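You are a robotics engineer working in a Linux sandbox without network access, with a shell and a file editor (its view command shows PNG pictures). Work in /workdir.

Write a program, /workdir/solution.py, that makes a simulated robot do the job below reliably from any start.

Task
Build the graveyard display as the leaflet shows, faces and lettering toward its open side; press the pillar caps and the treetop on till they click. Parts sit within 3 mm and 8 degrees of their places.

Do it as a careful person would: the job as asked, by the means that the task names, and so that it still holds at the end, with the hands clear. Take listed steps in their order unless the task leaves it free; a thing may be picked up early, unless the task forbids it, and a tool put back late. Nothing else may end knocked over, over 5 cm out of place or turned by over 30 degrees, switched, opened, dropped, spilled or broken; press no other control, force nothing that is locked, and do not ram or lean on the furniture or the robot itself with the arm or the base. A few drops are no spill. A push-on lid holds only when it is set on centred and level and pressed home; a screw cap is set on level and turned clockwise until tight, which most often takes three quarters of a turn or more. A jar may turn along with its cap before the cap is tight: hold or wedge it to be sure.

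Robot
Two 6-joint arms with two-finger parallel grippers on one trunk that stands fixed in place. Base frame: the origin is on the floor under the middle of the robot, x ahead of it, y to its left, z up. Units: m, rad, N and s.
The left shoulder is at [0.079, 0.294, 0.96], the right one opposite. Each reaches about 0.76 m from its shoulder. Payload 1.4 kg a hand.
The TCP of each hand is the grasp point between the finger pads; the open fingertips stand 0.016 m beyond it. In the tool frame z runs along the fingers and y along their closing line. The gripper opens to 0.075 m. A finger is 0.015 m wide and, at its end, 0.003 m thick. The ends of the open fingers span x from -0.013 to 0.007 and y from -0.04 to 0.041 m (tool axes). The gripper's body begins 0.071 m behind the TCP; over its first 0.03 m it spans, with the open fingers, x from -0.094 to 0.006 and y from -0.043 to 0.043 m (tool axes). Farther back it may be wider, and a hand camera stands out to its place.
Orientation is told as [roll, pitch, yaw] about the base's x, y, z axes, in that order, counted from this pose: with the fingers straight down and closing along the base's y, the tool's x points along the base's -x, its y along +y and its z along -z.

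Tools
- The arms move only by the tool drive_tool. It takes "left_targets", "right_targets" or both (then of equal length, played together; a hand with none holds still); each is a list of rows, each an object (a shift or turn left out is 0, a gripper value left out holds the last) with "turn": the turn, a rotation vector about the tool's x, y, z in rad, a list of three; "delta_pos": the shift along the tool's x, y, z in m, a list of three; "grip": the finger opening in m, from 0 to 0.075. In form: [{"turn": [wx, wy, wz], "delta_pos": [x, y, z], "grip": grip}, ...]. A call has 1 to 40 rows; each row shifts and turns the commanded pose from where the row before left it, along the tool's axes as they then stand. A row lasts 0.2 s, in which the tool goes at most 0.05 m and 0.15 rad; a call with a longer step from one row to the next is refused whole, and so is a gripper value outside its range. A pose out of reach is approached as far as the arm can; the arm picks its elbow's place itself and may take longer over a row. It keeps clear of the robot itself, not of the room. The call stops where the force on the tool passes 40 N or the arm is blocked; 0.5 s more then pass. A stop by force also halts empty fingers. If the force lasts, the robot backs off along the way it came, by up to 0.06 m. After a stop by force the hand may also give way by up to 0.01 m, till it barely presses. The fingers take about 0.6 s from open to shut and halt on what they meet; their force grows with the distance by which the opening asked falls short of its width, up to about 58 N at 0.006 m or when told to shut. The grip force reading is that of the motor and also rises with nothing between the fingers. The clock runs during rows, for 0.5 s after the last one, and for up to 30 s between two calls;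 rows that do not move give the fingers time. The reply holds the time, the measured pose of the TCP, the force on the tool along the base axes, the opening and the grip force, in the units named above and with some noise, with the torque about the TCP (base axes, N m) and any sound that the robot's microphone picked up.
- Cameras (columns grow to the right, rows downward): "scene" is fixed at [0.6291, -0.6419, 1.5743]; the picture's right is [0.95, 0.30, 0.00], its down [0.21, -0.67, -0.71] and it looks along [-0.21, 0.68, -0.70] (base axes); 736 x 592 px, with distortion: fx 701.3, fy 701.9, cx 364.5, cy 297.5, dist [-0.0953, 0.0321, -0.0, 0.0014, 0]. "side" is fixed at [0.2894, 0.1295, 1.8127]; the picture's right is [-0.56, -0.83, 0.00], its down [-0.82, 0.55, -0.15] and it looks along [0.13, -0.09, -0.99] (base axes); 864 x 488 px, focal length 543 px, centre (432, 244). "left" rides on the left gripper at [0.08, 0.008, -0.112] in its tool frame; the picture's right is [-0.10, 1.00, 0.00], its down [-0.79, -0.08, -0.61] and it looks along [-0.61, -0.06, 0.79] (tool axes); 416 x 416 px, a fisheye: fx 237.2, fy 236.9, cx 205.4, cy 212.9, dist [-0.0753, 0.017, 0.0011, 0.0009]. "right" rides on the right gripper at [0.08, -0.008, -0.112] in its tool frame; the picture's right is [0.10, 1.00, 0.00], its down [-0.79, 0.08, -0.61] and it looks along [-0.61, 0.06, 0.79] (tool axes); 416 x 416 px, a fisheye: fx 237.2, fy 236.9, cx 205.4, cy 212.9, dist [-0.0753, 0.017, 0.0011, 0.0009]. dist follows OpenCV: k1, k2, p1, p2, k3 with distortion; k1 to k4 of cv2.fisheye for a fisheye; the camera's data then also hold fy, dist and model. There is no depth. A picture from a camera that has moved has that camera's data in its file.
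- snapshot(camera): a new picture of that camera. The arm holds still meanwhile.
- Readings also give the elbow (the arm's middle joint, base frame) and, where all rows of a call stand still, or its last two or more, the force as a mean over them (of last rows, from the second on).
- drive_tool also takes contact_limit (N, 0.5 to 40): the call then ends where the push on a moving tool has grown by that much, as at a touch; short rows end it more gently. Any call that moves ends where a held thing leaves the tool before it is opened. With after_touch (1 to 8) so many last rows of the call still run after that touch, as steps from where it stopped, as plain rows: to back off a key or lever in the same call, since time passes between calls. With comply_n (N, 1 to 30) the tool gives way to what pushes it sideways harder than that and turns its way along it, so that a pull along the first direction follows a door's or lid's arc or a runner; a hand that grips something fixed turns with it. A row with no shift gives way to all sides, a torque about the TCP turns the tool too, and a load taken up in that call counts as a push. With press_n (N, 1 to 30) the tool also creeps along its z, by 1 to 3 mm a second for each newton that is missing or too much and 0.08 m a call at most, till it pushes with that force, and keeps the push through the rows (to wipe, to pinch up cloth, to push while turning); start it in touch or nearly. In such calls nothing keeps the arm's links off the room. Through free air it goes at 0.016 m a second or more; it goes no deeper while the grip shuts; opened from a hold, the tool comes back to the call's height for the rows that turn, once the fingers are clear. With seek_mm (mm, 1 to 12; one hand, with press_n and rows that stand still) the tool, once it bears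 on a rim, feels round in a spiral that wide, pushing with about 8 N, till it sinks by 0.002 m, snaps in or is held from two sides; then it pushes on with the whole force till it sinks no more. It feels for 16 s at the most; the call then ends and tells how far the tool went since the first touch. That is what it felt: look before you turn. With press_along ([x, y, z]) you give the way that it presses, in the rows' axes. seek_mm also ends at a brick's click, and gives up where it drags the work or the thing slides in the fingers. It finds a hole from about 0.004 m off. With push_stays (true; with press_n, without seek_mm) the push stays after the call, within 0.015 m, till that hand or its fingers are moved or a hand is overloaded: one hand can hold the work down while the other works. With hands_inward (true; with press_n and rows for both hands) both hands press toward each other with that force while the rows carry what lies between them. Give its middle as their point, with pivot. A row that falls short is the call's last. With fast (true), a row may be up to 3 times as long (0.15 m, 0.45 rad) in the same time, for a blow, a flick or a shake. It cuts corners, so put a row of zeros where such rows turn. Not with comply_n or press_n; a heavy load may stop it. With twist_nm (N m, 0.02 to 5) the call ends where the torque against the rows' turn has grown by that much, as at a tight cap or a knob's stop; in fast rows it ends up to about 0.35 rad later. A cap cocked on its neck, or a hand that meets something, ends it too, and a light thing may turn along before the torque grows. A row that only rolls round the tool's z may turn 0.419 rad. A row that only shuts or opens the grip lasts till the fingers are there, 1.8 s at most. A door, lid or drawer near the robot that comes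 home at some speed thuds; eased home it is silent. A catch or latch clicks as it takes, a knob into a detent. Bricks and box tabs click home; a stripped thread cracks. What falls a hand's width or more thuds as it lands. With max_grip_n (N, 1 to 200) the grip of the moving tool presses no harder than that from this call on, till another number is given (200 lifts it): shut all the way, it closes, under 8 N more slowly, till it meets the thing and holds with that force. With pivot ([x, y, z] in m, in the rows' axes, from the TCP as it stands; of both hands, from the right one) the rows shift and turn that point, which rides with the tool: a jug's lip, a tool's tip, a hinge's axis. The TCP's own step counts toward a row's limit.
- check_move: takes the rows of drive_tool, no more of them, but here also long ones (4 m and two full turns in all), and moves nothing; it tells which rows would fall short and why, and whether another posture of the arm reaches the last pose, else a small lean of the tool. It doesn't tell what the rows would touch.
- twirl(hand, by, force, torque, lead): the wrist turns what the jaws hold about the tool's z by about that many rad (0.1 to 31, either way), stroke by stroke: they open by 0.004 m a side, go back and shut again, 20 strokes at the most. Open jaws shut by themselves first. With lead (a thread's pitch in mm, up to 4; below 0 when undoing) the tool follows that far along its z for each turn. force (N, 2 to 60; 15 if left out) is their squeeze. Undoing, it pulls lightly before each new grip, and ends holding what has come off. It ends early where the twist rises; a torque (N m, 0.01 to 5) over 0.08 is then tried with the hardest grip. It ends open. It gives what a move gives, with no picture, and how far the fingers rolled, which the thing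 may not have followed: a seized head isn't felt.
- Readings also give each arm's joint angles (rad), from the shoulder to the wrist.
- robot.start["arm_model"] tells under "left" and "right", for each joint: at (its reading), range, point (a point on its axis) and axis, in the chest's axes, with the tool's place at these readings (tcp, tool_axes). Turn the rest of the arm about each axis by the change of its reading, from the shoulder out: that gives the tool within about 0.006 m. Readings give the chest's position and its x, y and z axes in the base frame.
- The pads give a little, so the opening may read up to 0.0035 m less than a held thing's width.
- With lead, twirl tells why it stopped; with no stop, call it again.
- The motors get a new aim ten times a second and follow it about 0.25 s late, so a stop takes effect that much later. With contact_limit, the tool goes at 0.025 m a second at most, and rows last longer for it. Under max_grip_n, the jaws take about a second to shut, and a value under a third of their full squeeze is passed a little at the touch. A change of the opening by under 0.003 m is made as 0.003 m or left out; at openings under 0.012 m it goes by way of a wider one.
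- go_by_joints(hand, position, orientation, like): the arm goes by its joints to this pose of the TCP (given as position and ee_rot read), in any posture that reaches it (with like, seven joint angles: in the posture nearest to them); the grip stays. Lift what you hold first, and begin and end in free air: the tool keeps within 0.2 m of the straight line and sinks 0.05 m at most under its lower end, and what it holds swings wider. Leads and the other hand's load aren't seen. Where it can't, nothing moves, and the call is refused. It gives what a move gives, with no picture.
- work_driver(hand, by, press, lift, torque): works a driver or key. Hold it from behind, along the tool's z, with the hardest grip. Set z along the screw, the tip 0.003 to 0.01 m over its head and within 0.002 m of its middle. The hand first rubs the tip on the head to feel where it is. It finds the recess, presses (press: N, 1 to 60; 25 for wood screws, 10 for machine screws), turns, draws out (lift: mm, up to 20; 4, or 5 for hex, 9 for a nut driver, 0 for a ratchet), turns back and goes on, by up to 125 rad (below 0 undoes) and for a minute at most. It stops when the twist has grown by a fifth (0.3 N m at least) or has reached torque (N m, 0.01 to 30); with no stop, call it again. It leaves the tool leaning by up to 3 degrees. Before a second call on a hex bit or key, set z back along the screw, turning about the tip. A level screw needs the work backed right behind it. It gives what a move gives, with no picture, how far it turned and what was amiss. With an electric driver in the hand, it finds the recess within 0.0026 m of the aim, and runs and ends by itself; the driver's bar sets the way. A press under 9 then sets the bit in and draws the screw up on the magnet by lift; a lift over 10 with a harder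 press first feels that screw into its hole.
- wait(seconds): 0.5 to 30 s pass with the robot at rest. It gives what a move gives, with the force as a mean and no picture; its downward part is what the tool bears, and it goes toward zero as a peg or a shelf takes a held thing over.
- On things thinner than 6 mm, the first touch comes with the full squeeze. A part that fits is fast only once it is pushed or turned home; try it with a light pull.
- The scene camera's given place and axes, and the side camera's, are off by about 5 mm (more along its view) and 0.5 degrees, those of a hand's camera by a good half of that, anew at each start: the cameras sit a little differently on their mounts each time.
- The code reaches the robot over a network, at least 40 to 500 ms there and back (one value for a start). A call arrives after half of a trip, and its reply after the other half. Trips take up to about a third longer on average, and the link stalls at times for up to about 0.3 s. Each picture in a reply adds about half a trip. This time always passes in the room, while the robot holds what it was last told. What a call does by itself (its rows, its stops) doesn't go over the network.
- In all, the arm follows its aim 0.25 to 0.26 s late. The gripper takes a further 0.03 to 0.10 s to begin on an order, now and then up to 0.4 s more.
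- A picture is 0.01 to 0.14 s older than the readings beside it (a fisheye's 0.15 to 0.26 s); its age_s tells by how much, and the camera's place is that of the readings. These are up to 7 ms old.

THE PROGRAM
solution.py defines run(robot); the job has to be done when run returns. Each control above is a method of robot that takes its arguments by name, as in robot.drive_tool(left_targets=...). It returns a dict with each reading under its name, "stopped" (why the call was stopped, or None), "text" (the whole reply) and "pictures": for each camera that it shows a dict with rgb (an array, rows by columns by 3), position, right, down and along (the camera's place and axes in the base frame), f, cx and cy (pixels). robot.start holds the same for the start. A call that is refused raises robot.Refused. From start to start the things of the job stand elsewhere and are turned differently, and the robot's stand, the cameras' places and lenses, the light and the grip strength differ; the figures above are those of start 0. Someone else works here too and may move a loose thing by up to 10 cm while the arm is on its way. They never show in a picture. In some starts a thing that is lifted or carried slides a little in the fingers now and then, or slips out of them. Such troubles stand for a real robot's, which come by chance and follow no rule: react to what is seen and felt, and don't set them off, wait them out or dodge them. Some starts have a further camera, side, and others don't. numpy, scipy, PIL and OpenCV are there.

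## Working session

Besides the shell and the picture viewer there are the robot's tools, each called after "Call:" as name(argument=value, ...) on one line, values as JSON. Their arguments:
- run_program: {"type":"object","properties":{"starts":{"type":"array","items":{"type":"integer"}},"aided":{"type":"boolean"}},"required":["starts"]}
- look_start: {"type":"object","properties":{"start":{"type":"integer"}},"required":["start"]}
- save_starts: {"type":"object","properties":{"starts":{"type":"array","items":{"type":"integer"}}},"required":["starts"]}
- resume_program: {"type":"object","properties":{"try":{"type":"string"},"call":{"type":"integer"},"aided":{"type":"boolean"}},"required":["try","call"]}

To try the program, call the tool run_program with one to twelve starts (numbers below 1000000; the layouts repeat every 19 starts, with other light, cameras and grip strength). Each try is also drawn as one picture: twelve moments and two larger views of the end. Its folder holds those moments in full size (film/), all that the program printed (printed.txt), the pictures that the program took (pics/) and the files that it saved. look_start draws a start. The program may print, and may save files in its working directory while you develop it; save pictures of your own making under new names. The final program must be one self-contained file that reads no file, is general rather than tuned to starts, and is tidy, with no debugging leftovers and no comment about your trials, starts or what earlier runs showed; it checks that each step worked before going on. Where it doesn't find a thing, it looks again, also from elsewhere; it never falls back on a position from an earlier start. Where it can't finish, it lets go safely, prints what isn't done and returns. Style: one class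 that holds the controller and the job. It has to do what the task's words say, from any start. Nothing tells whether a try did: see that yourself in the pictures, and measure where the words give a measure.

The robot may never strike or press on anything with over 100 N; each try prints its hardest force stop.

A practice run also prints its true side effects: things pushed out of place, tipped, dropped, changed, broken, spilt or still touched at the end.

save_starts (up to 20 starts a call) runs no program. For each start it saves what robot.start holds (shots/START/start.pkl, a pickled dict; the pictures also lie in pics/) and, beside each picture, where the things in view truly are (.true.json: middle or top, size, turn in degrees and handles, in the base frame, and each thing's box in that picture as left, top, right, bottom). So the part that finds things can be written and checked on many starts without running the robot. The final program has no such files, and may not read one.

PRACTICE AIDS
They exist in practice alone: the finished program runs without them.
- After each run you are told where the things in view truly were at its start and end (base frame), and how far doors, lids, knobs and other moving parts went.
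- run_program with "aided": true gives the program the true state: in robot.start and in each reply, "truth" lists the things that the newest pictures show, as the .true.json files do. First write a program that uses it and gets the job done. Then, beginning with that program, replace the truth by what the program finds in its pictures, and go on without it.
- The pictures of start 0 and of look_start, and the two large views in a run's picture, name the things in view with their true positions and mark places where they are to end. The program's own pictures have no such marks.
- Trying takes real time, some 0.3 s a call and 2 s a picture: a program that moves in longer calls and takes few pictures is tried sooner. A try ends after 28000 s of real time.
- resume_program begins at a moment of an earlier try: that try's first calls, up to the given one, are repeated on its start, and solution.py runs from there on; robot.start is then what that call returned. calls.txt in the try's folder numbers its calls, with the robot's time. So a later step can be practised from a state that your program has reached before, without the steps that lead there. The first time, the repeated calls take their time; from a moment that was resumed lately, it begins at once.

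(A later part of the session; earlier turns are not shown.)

Call:
run_program(starts=[0,1,2,3,4,5,6,8,9,10,11,12], aided=true)

```text
start 0: the program ran to its end; ended at 1748 s after 775 calls; force stops 0; side effects: none; picture: runs/072_start0/film.png
truly, at the start (base frame, m): display plinth middle [0.567, 0.063, 0.753], turned -90.0 degrees; stone pillar middle [0.355, 0.227, 0.772], turned 8.0 degrees; stone pillar middle [0.445, 0.305, 0.772], turned 159.0 degrees; stone pillar middle [0.509, 0.186, 0.772], turned 110.0 degrees; stone pillar middle [0.401, 0.273, 0.772], turned 6.0 degrees; fence panel middle [0.635, 0.255, 0.766], turned -90.0 degrees; fence panel middle [0.597, 0.255, 0.766], turned -90.0 degrees; fence panel middle [0.559, 0.255, 0.766], turned -90.0 degrees; headstone middle [0.524, -0.148, 0.767], turned -7.0 degrees; stone cross middle [0.6, -0.141, 0.773], turned -90.0 degrees; tree trunk middle [0.6, -0.195, 0.78], turned -90.0 degrees; moss mound middle [0.517, -0.09, 0.753], turned -38.0 degrees; orange model pumpkin middle [0.456, -0.201, 0.755], turned -29.0 degrees; yellow model pumpkin middle [0.404, 0.213, 0.752], turned -120.0 degrees; model ghost middle [0.388, -0.084, 0.76], turned -57.0 degrees; tiny doll middle [0.715, -0.146, 0.762], turned -45.0 degrees
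truly, at the end (base frame, m): display plinth middle [0.443, 0.029, 0.753], turned -87.0 degrees; stone pillar middle [0.372, 0.094, 0.776], turned 3.0 degrees; stone pillar middle [0.515, -0.036, 0.776], turned -177.0 degrees; stone pillar middle [0.379, -0.042, 0.776], turned 3.0 degrees; stone pillar middle [0.508, 0.1, 0.776], turned 3.0 degrees; fence panel middle [0.447, -0.039, 0.778], turned 3.0 degrees; fence panel middle [0.44, 0.097, 0.778], turned 3.0 degrees; fence panel middle [0.512, 0.032, 0.778], turned -87.0 degrees; headstone middle [0.482, 0.027, 0.771], turned -87.0 degrees; stone cross middle [0.484, -0.011, 0.773], turned -88.0 degrees; tree trunk middle [0.477, 0.066, 0.779], turned -41.0 degrees; moss mound middle [0.448, 0.026, 0.757], turned 93.0 degrees; orange model pumpkin middle [0.44, -0.012, 0.771], turned 173.0 degrees; yellow model pumpkin middle [0.4, 0.063, 0.768], turned -177.0 degrees; model ghost middle [0.44, 0.067, 0.776], turned -87.0 degrees; tiny doll middle [0.395, 0.02, 0.778], turned -88.0 degrees

start 1: the program ran to its end; ended at 2315 s after 894 calls; force stops 0; side effects: none; picture: runs/072_start1/film.png
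truly, at the start (base frame, m): display plinth middle [0.456, 0.021, 0.753], turned -91.0 degrees; stone pillar middle [0.563, 0.245, 0.772], turned 86.0 degrees; stone pillar middle [0.279, 0.262, 0.772], turned -115.0 degrees; stone pillar middle [0.284, 0.193, 0.772], turned 37.0 degrees; stone pillar middle [0.339, 0.22, 0.772], turned 169.0 degrees; fence panel middle [0.535, 0.205, 0.766], turned -90.0 degrees; fence panel middle [0.497, 0.205, 0.766], turned -90.0 degrees; fence panel middle [0.459, 0.205, 0.766], turned -90.0 degrees; headstone middle [0.567, -0.131, 0.767], turned 146.0 degrees; stone cross middle [0.5, -0.191, 0.773], turned -90.0 degrees; tree trunk middle [0.5, -0.245, 0.78], turned -90.0 degrees; moss mound middle [0.275, -0.075, 0.753], turned -167.0 degrees; orange model pumpkin middle [0.354, -0.195, 0.755], turned -104.0 degrees; yellow model pumpkin middle [0.636, -0.271, 0.752], turned 127.0 degrees; model ghost middle [0.391, -0.1, 0.76], turned 51.0 degrees; tiny doll middle [0.3, -0.212, 0.762], turned 9.0 degrees
truly, at the end (base frame, m): display plinth middle [0.457, 0.022, 0.753], turned -91.0 degrees; stone pillar middle [0.39, 0.092, 0.776], turned 89.0 degrees; stone pillar middle [0.526, 0.089, 0.776], turned -91.0 degrees; stone pillar middle [0.523, -0.047, 0.776], turned -91.0 degrees; stone pillar middle [0.387, -0.044, 0.776], turned -91.0 degrees; fence panel middle [0.455, -0.046, 0.778], turned -1.0 degrees; fence panel middle [0.459, 0.09, 0.778], turned -1.0 degrees; fence panel middle [0.525, 0.021, 0.778], turned -92.0 degrees; headstone middle [0.495, 0.017, 0.771], turned -92.0 degrees; stone cross middle [0.494, -0.02, 0.773], turned -91.0 degrees; tree trunk middle [0.494, 0.057, 0.779], turned -68.0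 degrees; moss mound middle [0.461, 0.018, 0.757], turned 89.0 degrees; orange model pumpkin middle [0.449, -0.019, 0.771], turned -56.0 degrees; yellow model pumpkin middle [0.416, 0.06, 0.768], turned 177.0 degrees; model ghost middle [0.456, 0.06, 0.776], turned -88.0 degrees; tiny doll middle [0.408, 0.017, 0.778], turned -94.0 degrees

start 2: the program ran to its end; ended at 2345 s after 918 calls; force stops 0; side effects: none; picture: runs/072_start2/film.png
truly, at the start (base frame, m): display plinth middle [0.498, 0.115, 0.753], turned -92.0 degrees; stone pillar middle [0.278, 0.394, 0.772], turned 77.0 degrees; stone pillar middle [0.293, 0.256, 0.772], turned 135.0 degrees; stone pillar middle [0.368, 0.201, 0.772], turned -70.0 degrees; stone pillar middle [0.356, 0.293, 0.772], turned 171.0 degrees; fence panel middle [0.535, 0.305, 0.766], turned -90.0 degrees; fence panel middle [0.497, 0.305, 0.766], turned -90.0 degrees; fence panel middle [0.459, 0.305, 0.766], turned -90.0 degrees; headstone middle [0.546, -0.015, 0.745], turned -30.0 degrees; stone cross middle [0.5, -0.091, 0.773], turned -90.0 degrees; tree trunk middle [0.5, -0.145, 0.78], turned -90.0 degrees; moss mound middle [0.307, 0.011, 0.753], turned -82.0 degrees; orange model pumpkin middle [0.304, 0.173, 0.755], turned -43.0 degrees; yellow model pumpkin middle [0.308, 0.062, 0.752], turned -43.0 degrees; model ghost middle [0.361, 0.032, 0.76], turned 139.0 degrees; tiny doll middle [0.287, -0.097, 0.762], turned 135.0 degrees
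truly, at the end (base frame, m): display plinth middle [0.499, 0.115, 0.753], turned -92.0 degrees; stone pillar middle [0.565, 0.044, 0.776], turned -2.0 degrees; stone pillar middle [0.433, 0.185, 0.776], turned 88.0 degrees; stone pillar middle [0.569, 0.18, 0.776], turned -2.0 degrees; stone pillar middle [0.429, 0.049, 0.776], turned 178.0 degrees; fence panel middle [0.501, 0.182, 0.778], turned -2.0 degrees; fence panel middle [0.497, 0.047, 0.778], turned -2.0 degrees; fence panel middle [0.567, 0.112, 0.778], turned -92.0 degrees; headstone middle [0.537, 0.109, 0.771], turned -92.0 degrees; stone cross middle [0.535, 0.071, 0.773], turned -92.0 degrees; tree trunk middle [0.536, 0.15, 0.779], turned -62.0 degrees; moss mound middle [0.502, 0.111, 0.757], turned -92.0 degrees; orange model pumpkin middle [0.491, 0.074, 0.771], turned -83.0 degrees; yellow model pumpkin middle [0.458, 0.152, 0.768], turned -64.0 degrees; model ghost middle [0.497, 0.153, 0.776], turned -94.0 degrees; tiny doll middle [0.45, 0.111, 0.778], turned -93.0 degrees

start 3: the program ran to its end; ended at 1592 s after 651 calls; force stops 0; side effects: yard fence is still touched; picture: runs/072_start3/film.png
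truly, at the start (base frame, m): display plinth middle [0.494, 0.046, 0.753], turned -89.0 degrees; stone pillar middle [0.405, 0.186, 0.772], turned -5.0 degrees; stone pillar middle [0.285, 0.21, 0.772], turned -171.0 degrees; stone pillar middle [0.321, 0.288, 0.772], turned -166.0 degrees; stone pillar middle [0.267, 0.292, 0.772], turned 152.0 degrees; fence panel middle [0.535, 0.255, 0.766], turned -90.0 degrees; fence panel middle [0.497, 0.255, 0.766], turned -90.0 degrees; fence panel middle [0.459, 0.255, 0.766], turned -90.0 degrees; headstone middle [0.425, -0.131, 0.767], turned 92.0 degrees; stone cross middle [0.5, -0.141, 0.773], turned -90.0 degrees; tree trunk middle [0.5, -0.195, 0.78], turned -90.0 degrees; moss mound middle [0.274, -0.113, 0.753], turned -52.0 degrees; orange model pumpkin middle [0.325, -0.113, 0.755], turned -89.0 degrees; yellow model pumpkin middle [0.403, -0.198, 0.752], turned -156.0 degrees; model ghost middle [0.368, -0.076, 0.76], turned -90.0 degrees; tiny doll middle [0.572, -0.122, 0.762], turned -49.0 degrees
truly, at the end (base frame, m): display plinth middle [0.493, 0.046, 0.753], turned -89.0 degrees; stone pillar middle [0.56, 0.114, 0.776], turned 0.0 degrees; stone pillar middle [0.562, -0.022, 0.776], turned 90.0 degrees; stone pillar middle [0.424, 0.113, 0.776], turned -179.0 degrees; stone pillar middle [0.425, -0.023, 0.776], turned 1.0 degrees; fence panel middle [0.561, 0.046, 0.778], turned -89.0 degrees; fence panel middle [0.455, 0.254, 0.85], turned -90.0 degrees; fence panel middle [0.493, 0.114, 0.778], turned -179.0 degrees; headstone middle [0.531, 0.042, 0.771], turned -89.0 degrees; stone cross middle [0.531, 0.004, 0.773], turned -90.0 degrees; tree trunk middle [0.529, 0.082, 0.779], turned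 -60.0 degrees; moss mound middle [0.497, 0.041, 0.757], turned 91.0 degrees; orange model pumpkin middle [0.487, 0.004, 0.771], turned -119.0 degrees; yellow model pumpkin middle [0.45, 0.081, 0.768], turned 48.0 degrees; model ghost middle [0.49, 0.084, 0.776], turned -89.0 degrees; tiny doll middle [0.444, 0.039, 0.778], turned -89.0 degrees

start 4: the program ran to its end; ended at 1989 s after 845 calls; force stops 0; side effects: none; picture: runs/072_start4/film.png
truly, at the start (base frame, m): display plinth middle [0.52, 0.167, 0.753], turned -92.0 degrees; stone pillar middle [0.385, 0.191, 0.772], turned 154.0 degrees; stone pillar middle [0.327, 0.304, 0.772], turned -155.0 degrees; stone pillar middle [0.44, 0.357, 0.772], turned -11.0 degrees; stone pillar middle [0.617, 0.284, 0.772], turned -142.0 degrees; fence panel middle [0.585, 0.355, 0.766], turned -90.0 degrees; fence panel middle [0.547, 0.355, 0.766], turned -90.0 degrees; fence panel middle [0.509, 0.355, 0.766], turned -90.0 degrees; headstone middle [0.495, 0.009, 0.767], turned 91.0 degrees; stone cross middle [0.55, -0.041, 0.773], turned -90.0 degrees; tree trunk middle [0.55, -0.095, 0.78], turned -90.0 degrees; moss mound middle [0.433, -0.12, 0.753], turned -119.0 degrees; orange model pumpkin middle [0.369, -0.081, 0.755], turned 141.0 degrees; yellow model pumpkin middle [0.345, -0.002, 0.752], turned -145.0 degrees; model ghost middle [0.351, 0.15, 0.76], turned -175.0 degrees; tiny doll middle [0.591, 0.04, 0.762], turned -76.0 degrees
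truly, at the end (base frame, m): display plinth middle [0.493, 0.183, 0.753], turned -93.0 degrees; stone pillar middle [0.42, 0.119, 0.777], turned 87.0 degrees; stone pillar middle [0.566, 0.248, 0.777], turned -93.0 degrees; stone pillar middle [0.56, 0.112, 0.777], turned -3.0 degrees; stone pillar middle [0.429, 0.255, 0.776], turned 177.0 degrees; fence panel middle [0.487, 0.116, 0.783], turned 178.0 degrees; fence panel middle [0.498, 0.252, 0.778], turned 177.0 degrees; fence panel middle [0.563, 0.18, 0.778], turned 87.0 degrees; headstone middle [0.531, 0.177, 0.771], turned -92.0 degrees; stone cross middle [0.529, 0.14, 0.773], turned -93.0 degrees; tree trunk middle [0.532, 0.217, 0.779], turned 113.0 degrees; moss mound middle [0.497, 0.179, 0.757], turned 87.0 degrees; orange model pumpkin middle [0.485, 0.142, 0.771], turned -1.0 degrees; yellow model pumpkin middle [0.453, 0.221, 0.768], turned -120.0 degrees; model ghost middle [0.493, 0.222, 0.776], turned -93.0 degrees; tiny doll middle [0.445, 0.18, 0.778], turned -92.0 degrees

start 5: the program ran to its end; ended at 2756 s after 1105 calls; force stops 0; side effects: none; picture: runs/072_start5/film.png
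truly, at the start (base frame, m): display plinth middle [0.589, 0.019, 0.753], turned -84.0 degrees; stone pillar middle [0.446, 0.264, 0.772], turned 17.0 degrees; stone pillar middle [0.463, 0.009, 0.772], turned -19.0 degrees; stone pillar middle [0.461, 0.156, 0.772], turned 29.0 degrees; stone pillar middle [0.429, 0.196, 0.772], turned -172.0 degrees; fence panel middle [0.635, 0.205, 0.766], turned -90.0 degrees; fence panel middle [0.597, 0.205, 0.766], turned -90.0 degrees; fence panel middle [0.559, 0.205, 0.766], turned -90.0 degrees; headstone middle [0.712, -0.264, 0.767], turned -148.0 degrees; stone cross middle [0.6, -0.191, 0.773], turned -90.0 degrees; tree trunk middle [0.6, -0.245, 0.78], turned -90.0 degrees; moss mound middle [0.458, -0.101, 0.753], turned 85.0 degrees; orange model pumpkin middle [0.39, -0.07, 0.755], turned 146.0 degrees; yellow model pumpkin middle [0.485, -0.268, 0.752], turned -168.0 degrees; model ghost middle [0.658, -0.222, 0.76], turned -119.0 degrees; tiny doll middle [0.655, -0.303, 0.762], turned -24.0 degrees
truly, at the end (base frame, m): display plinth middle [0.45, 0.011, 0.753], turned -82.0 degrees; stone pillar middle [0.508, 0.089, 0.776], turned 8.0 degrees; stone pillar middle [0.393, -0.066, 0.776], turned -82.0 degrees; stone pillar middle [0.528, -0.046, 0.776], turned 8.0 degrees; stone pillar middle [0.373, 0.068, 0.776], turned 98.0 degrees; fence panel middle [0.44, 0.078, 0.778], turned 9.0 degrees; fence panel middle [0.518, 0.021, 0.778], turned -81.0 degrees; fence panel middle [0.461, -0.056, 0.778], turned 9.0 degrees; headstone middle [0.488, 0.013, 0.771], turned -82.0 degrees; stone cross middle [0.494, -0.024, 0.773], turned 99.0 degrees; tree trunk middle [0.481, 0.053, 0.779], turned -57.0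 degrees; moss mound middle [0.454, 0.008, 0.757], turned 98.0 degrees; orange model pumpkin middle [0.451, -0.03, 0.771], turned -45.0 degrees; yellow model pumpkin middle [0.403, 0.04, 0.768], turned -128.0 degrees; model ghost middle [0.443, 0.049, 0.776], turned -80.0 degrees; tiny doll middle [0.403, -0.002, 0.778], turned -83.0 degrees

start 6: the program ran to its end; ended at 704 s after 239 calls; force stops 0; side effects: yard pumpkin on the floor; picture: runs/072_start6/film.png
truly, at the start (base frame, m): display plinth middle [0.574, 0.132, 0.753], turned -89.0 degrees; stone pillar middle [0.425, 0.283, 0.772], turned 27.0 degrees; stone pillar middle [0.457, 0.176, 0.772], turned 67.0 degrees; stone pillar middle [0.706, 0.357, 0.772], turned -50.0 degrees; stone pillar middle [0.458, 0.242, 0.772], turned -128.0 degrees; fence panel middle [0.635, 0.305, 0.766], turned -90.0 degrees; fence panel middle [0.597, 0.305, 0.766], turned -90.0 degrees; fence panel middle [0.559, 0.305, 0.766], turned -90.0 degrees; headstone middle [0.645, -0.223, 0.767], turned -15.0 degrees; stone cross middle [0.6, -0.091, 0.773], turned -90.0 degrees; tree trunk middle [0.6, -0.145, 0.78], turned -90.0 degrees; moss mound middle [0.649, -0.002, 0.753], turned -114.0 degrees; orange model pumpkin middle [0.52, 0.252, 0.755], turned 160.0 degrees; yellow model pumpkin middle [0.476, 0.337, 0.752], turned 94.0 degrees; model ghost middle [0.738, -0.182, 0.76], turned 156.0 degrees; tiny doll middle [0.449, 0.011, 0.762], turned -155.0 degrees
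truly, at the end (base frame, m): display plinth middle [0.438, 0.126, 0.753], turned -88.0 degrees; stone pillar middle [0.425, 0.283, 0.772], turned 27.0 degrees; stone pillar middle [0.393, 0.336, 0.772], turned 120.0 degrees; stone pillar middle [0.706, 0.357, 0.772], turned -50.0 degrees; stone pillar middle [0.447, 0.243, 0.772], turned -125.0 degrees; fence panel middle [0.635, 0.305, 0.766], turned -90.0 degrees; fence panel middle [0.597, 0.305, 0.766], turned -90.0 degrees; fence panel middle [0.559, 0.305, 0.766], turned -90.0 degrees; headstone middle [0.645, -0.223, 0.767], turned -15.0 degrees; stone cross middle [0.6, -0.091, 0.773], turned -90.0 degrees; tree trunk middle [0.6, -0.145, 0.78], turned -90.0 degrees; moss mound middle [0.649, -0.002, 0.753], turned -114.0 degrees; orange model pumpkin middle [-0.188, -0.762, 0.015], turned -9.0 degrees; yellow model pumpkin middle [0.395, 0.161, 0.768], turned 66.0 degrees; model ghost middle [0.738, -0.182, 0.76], turned 156.0 degrees; tiny doll middle [0.449, 0.011, 0.762], turned -155.0 degrees

start 8: the program ran to its end; ended at 1988 s after 857 calls; force stops 0; side effects: none; picture: runs/072_start8/film.png
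truly, at the start (base frame, m): display plinth middle [0.595, 0.121, 0.753], turned -93.0 degrees; stone pillar middle [0.419, 0.39, 0.772], turned 149.0 degrees; stone pillar middle [0.5, 0.363, 0.772], turned -5.0 degrees; stone pillar middle [0.464, 0.301, 0.772], turned -54.0 degrees; stone pillar middle [0.396, 0.236, 0.772], turned 110.0 degrees; fence panel middle [0.635, 0.305, 0.766], turned -90.0 degrees; fence panel middle [0.597, 0.305, 0.766], turned -90.0 degrees; fence panel middle [0.559, 0.305, 0.766], turned -90.0 degrees; headstone middle [0.454, -0.126, 0.767], turned -126.0 degrees; stone cross middle [0.6, -0.091, 0.773], turned -90.0 degrees; tree trunk middle [0.6, -0.145, 0.78], turned -90.0 degrees; moss mound middle [0.431, -0.07, 0.753], turned 176.0 degrees; orange model pumpkin middle [0.39, -0.019, 0.755], turned 92.0 degrees; yellow model pumpkin middle [0.468, 0.127, 0.752], turned -55.0 degrees; model ghost middle [0.543, 0.0, 0.76], turned -116.0 degrees; tiny doll middle [0.494, -0.02, 0.762], turned -154.0 degrees
truly, at the end (base frame, m): display plinth middle [0.451, 0.126, 0.753], turned -90.0 degrees; stone pillar middle [0.519, 0.058, 0.776], turned 180.0 degrees; stone pillar middle [0.383, 0.058, 0.776], turned 0.0 degrees; stone pillar middle [0.383, 0.194, 0.776], turned -90.0 degrees; stone pillar middle [0.519, 0.194, 0.776], turned 90.0 degrees; fence panel middle [0.451, 0.058, 0.778], turned 0.0 degrees; fence panel middle [0.451, 0.194, 0.778], turned 180.0 degrees; fence panel middle [0.519, 0.125, 0.778], turned 90.0 degrees; headstone middle [0.489, 0.122, 0.771], turned -91.0 degrees; stone cross middle [0.489, 0.084, 0.773], turned -89.0 degrees; tree trunk middle [0.487, 0.162, 0.779], turned -45.0 degrees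; moss mound middle [0.455, 0.122, 0.757], turned 90.0 degrees; orange model pumpkin middle [0.445, 0.084, 0.771], turned 105.0 degrees; yellow model pumpkin middle [0.41, 0.162, 0.768], turned -64.0 degrees; model ghost middle [0.449, 0.164, 0.776], turned -87.0 degrees; tiny doll middle [0.403, 0.12, 0.778], turned -89.0 degrees

start 9: the program ran to its end; ended at 1928 s after 713 calls; force stops 0; side effects: yard cap on the floor; picture: runs/072_start9/film.png
truly, at the start (base frame, m): display plinth middle [0.615, 0.004, 0.753], turned -85.0 degrees; stone pillar middle [0.442, 0.208, 0.772], turned 154.0 degrees; stone pillar middle [0.534, 0.183, 0.772], turned 24.0 degrees; stone pillar middle [0.804, 0.235, 0.772], turned 28.0 degrees; stone pillar middle [0.491, 0.225, 0.772], turned -103.0 degrees; fence panel middle [0.685, 0.205, 0.766], turned -90.0 degrees; fence panel middle [0.647, 0.205, 0.766], turned -90.0 degrees; fence panel middle [0.609, 0.205, 0.766], turned -90.0 degrees; headstone middle [0.492, 0.065, 0.767], turned -175.0 degrees; stone cross middle [0.65, -0.191, 0.773], turned -90.0 degrees; tree trunk middle [0.65, -0.245, 0.78], turned -90.0 degrees; moss mound middle [0.531, -0.196, 0.753], turned -41.0 degrees; orange model pumpkin middle [0.438, -0.261, 0.755], turned -95.0 degrees; yellow model pumpkin middle [0.439, -0.032, 0.752], turned -13.0 degrees; model ghost middle [0.493, -0.012, 0.76], turned 170.0 degrees; tiny doll middle [0.569, -0.251, 0.762], turned -30.0 degrees
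truly, at the end (base frame, m): display plinth middle [0.489, 0.003, 0.753], turned -85.0 degrees; stone pillar middle [0.55, 0.077, 0.776], turned -175.0 degrees; stone pillar middle [0.415, 0.064, 0.776], turned 95.0 degrees; stone pillar middle [0.804, 0.235, 0.772], turned 28.0 degrees; stone pillar middle [0.563, -0.058, 0.776], turned -84.0 degrees; fence panel middle [0.685, 0.205, 0.766], turned -90.0 degrees; fence panel middle [0.647, 0.205, 0.766], turned -90.0 degrees; fence panel middle [0.606, 0.205, 0.766], turned -90.0 degrees; headstone middle [0.527, 0.003, 0.771], turned -83.0 degrees; stone cross middle [0.529, -0.035, 0.773], turned -85.0 degrees; tree trunk middle [0.521, 0.042, 0.779], turned -55.0 degrees; moss mound middle [0.492, 0.0, 0.757], turned -85.0 degrees; orange model pumpkin middle [0.487, -0.039, 0.771], turned -24.0 degrees; yellow model pumpkin middle [0.443, 0.035, 0.768], turned 161.0 degrees; model ghost middle [0.483, 0.041, 0.776], turned -79.0 degrees; tiny doll middle [0.441, -0.007, 0.778], turned -86.0 degrees

start 10: the program ran to its end; ended at 2259 s after 688 calls; force stops 0; side effects: none; picture: runs/072_start10/film.png
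truly, at the start (base frame, m): display plinth middle [0.645, 0.046, 0.753], turned -95.0 degrees; stone pillar middle [0.464, 0.19, 0.772], turned 2.0 degrees; stone pillar middle [0.523, 0.325, 0.772], turned 10.0 degrees; stone pillar middle [0.55, 0.267, 0.772], turned 120.0 degrees; stone pillar middle [0.525, 0.167, 0.772], turned -103.0 degrees; fence panel middle [0.685, 0.255, 0.766], turned -90.0 degrees; fence panel middle [0.647, 0.255, 0.766], turned -90.0 degrees; fence panel middle [0.609, 0.255, 0.766], turned -90.0 degrees; headstone middle [0.413, 0.189, 0.767], turned -87.0 degrees; stone cross middle [0.65, -0.141, 0.773], turned -90.0 degrees; tree trunk middle [0.65, -0.195, 0.78], turned -90.0 degrees; moss mound middle [0.472, 0.119, 0.753], turned 68.0 degrees; orange model pumpkin middle [0.528, -0.189, 0.755], turned -29.0 degrees; yellow model pumpkin middle [0.529, -0.086, 0.752], turned -163.0 degrees; model ghost middle [0.528, -0.136, 0.76], turned 107.0 degrees; tiny doll middle [0.71, -0.094, 0.762], turned -59.0 degrees
truly, at the end (base frame, m): display plinth middle [0.487, 0.049, 0.753], turned -91.0 degrees; stone pillar middle [0.464, 0.19, 0.772], turned 2.0 degrees; stone pillar middle [0.523, 0.325, 0.772], turned 10.0 degrees; stone pillar middle [0.55, 0.267, 0.772], turned 120.0 degrees; stone pillar middle [0.525, 0.167, 0.772], turned -103.0 degrees; fence panel middle [0.685, 0.255, 0.766], turned -90.0 degrees; fence panel middle [0.647, 0.255, 0.766], turned -90.0 degrees; fence panel middle [0.609, 0.255, 0.766], turned -90.0 degrees; headstone middle [0.525, 0.044, 0.771], turned -91.0 degrees; stone cross middle [0.525, 0.006, 0.773], turned -91.0 degrees; tree trunk middle [0.65, -0.195, 0.78], turned -90.0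 degrees; moss mound middle [0.491, 0.045, 0.757], turned 89.0 degrees; orange model pumpkin middle [0.481, 0.008, 0.771], turned 169.0 degrees; yellow model pumpkin middle [0.447, 0.086, 0.768], turned -76.0 degrees; model ghost middle [0.506, -0.1, 0.75], turned 172.0 degrees; tiny doll middle [0.439, 0.044, 0.778], turned -92.0 degrees

start 11: the program ran to its end; ended at 3022 s after 1161 calls; force stops 0; side effects: yard cap on the floor; picture: runs/072_start11/film.png
truly, at the start (base frame, m): display plinth middle [0.545, 0.077, 0.753], turned -97.0 degrees; stone pillar middle [0.444, 0.347, 0.772], turned 5.0 degrees; stone pillar middle [0.454, 0.225, 0.772], turned 66.0 degrees; stone pillar middle [0.375, 0.27, 0.772], turned 3.0 degrees; stone pillar middle [0.676, 0.336, 0.772], turned 88.0 degrees; fence panel middle [0.635, 0.255, 0.766], turned -90.0 degrees; fence panel middle [0.597, 0.255, 0.766], turned -90.0 degrees; fence panel middle [0.559, 0.255, 0.766], turned -90.0 degrees; headstone middle [0.483, -0.145, 0.767], turned -160.0 degrees; stone cross middle [0.6, -0.141, 0.773], turned -90.0 degrees; tree trunk middle [0.6, -0.195, 0.78], turned -90.0 degrees; moss mound middle [0.664, -0.06, 0.753], turned 73.0 degrees; orange model pumpkin middle [0.398, 0.046, 0.755], turned 96.0 degrees; yellow model pumpkin middle [0.385, 0.112, 0.752], turned 1.0 degrees; model ghost middle [0.411, -0.134, 0.76], turned 99.0 degrees; tiny doll middle [0.668, -0.181, 0.762], turned 165.0 degrees
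truly, at the end (base frame, m): display plinth middle [0.453, 0.083, 0.753], turned -95.0 degrees; stone pillar middle [0.514, 0.009, 0.776], turned -5.0 degrees; stone pillar middle [0.392, 0.157, 0.776], turned -95.0 degrees; stone pillar middle [0.527, 0.144, 0.776], turned 175.0 degrees; stone pillar middle [0.379, 0.021, 0.776], turned -5.0 degrees; fence panel middle [0.446, 0.015, 0.778], turned -5.0 degrees; fence panel middle [0.46, 0.15, 0.778], turned -5.0 degrees; fence panel middle [0.521, 0.076, 0.778], turned -95.0 degrees; headstone middle [0.49, 0.075, 0.771], turned -95.0 degrees; stone cross middle [0.487, 0.037, 0.773], turned 85.0 degrees; tree trunk middle [0.492, 0.115, 0.779], turned -51.0 degrees; moss mound middle [0.457, 0.078, 0.757], turned -95.0 degrees; orange model pumpkin middle [0.443, 0.042, 0.771], turned 98.0 degrees; yellow model pumpkin middle [0.414, 0.122, 0.768], turned 72.0 degrees; model ghost middle [0.455, 0.121, 0.776], turned -94.0 degrees; tiny doll middle [0.403, 0.081, 0.778], turned -92.0 degrees

start 12: the program ran to its end; ended at 2363 s after 838 calls; force stops 0; side effects: none; picture: runs/072_start12/film.png
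truly, at the start (base frame, m): display plinth middle [0.452, 0.124, 0.753], turned -89.0 degrees; stone pillar middle [0.404, 0.416, 0.772], turned 75.0 degrees; stone pillar middle [0.309, 0.263, 0.772], turned -4.0 degrees; stone pillar middle [0.606, 0.354, 0.772], turned -170.0 degrees; stone pillar middle [0.35, 0.243, 0.772], turned 163.0 degrees; fence panel middle [0.535, 0.305, 0.766], turned -90.0 degrees; fence panel middle [0.497, 0.305, 0.766], turned -90.0 degrees; fence panel middle [0.459, 0.305, 0.766], turned -90.0 degrees; headstone middle [0.521, -0.247, 0.767], turned 119.0 degrees; stone cross middle [0.5, -0.091, 0.773], turned -90.0 degrees; tree trunk middle [0.5, -0.145, 0.78], turned -90.0 degrees; moss mound middle [0.573, 0.123, 0.753], turned -12.0 degrees; orange model pumpkin middle [0.377, -0.045, 0.755], turned 12.0 degrees; yellow model pumpkin middle [0.571, 0.043, 0.752], turned -152.0 degrees; model ghost middle [0.304, -0.001, 0.76], turned -12.0 degrees; tiny doll middle [0.314, 0.182, 0.762], turned -76.0 degrees
truly, at the end (base frame, m): display plinth middle [0.453, 0.129, 0.753], turned -89.0 degrees; stone pillar middle [0.52, 0.199, 0.776], turned 91.0 degrees; stone pillar middle [0.522, 0.063, 0.776], turned 91.0 degrees; stone pillar middle [0.386, 0.06, 0.776], turned 91.0 degrees; stone pillar middle [0.383, 0.196, 0.776], turned 91.0 degrees; fence panel middle [0.455, 0.061, 0.778], turned -179.0 degrees; fence panel middle [0.452, 0.198, 0.778], turned -179.0 degrees; fence panel middle [0.521, 0.131, 0.778], turned 91.0 degrees; headstone middle [0.491, 0.127, 0.771], turned -87.0 degrees; stone cross middle [0.491, 0.088, 0.773], turned -89.0 degrees; tree trunk middle [0.488, 0.166, 0.779], turned -59.0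 degrees; moss mound middle [0.456, 0.126, 0.757], turned -89.0 degrees; orange model pumpkin middle [0.447, 0.088, 0.771], turned -5.0 degrees; yellow model pumpkin middle [0.41, 0.164, 0.768], turned -125.0 degrees; model ghost middle [0.449, 0.167, 0.776], turned -84.0 degrees; tiny doll middle [0.404, 0.122, 0.778], turned -87.0 degrees
```

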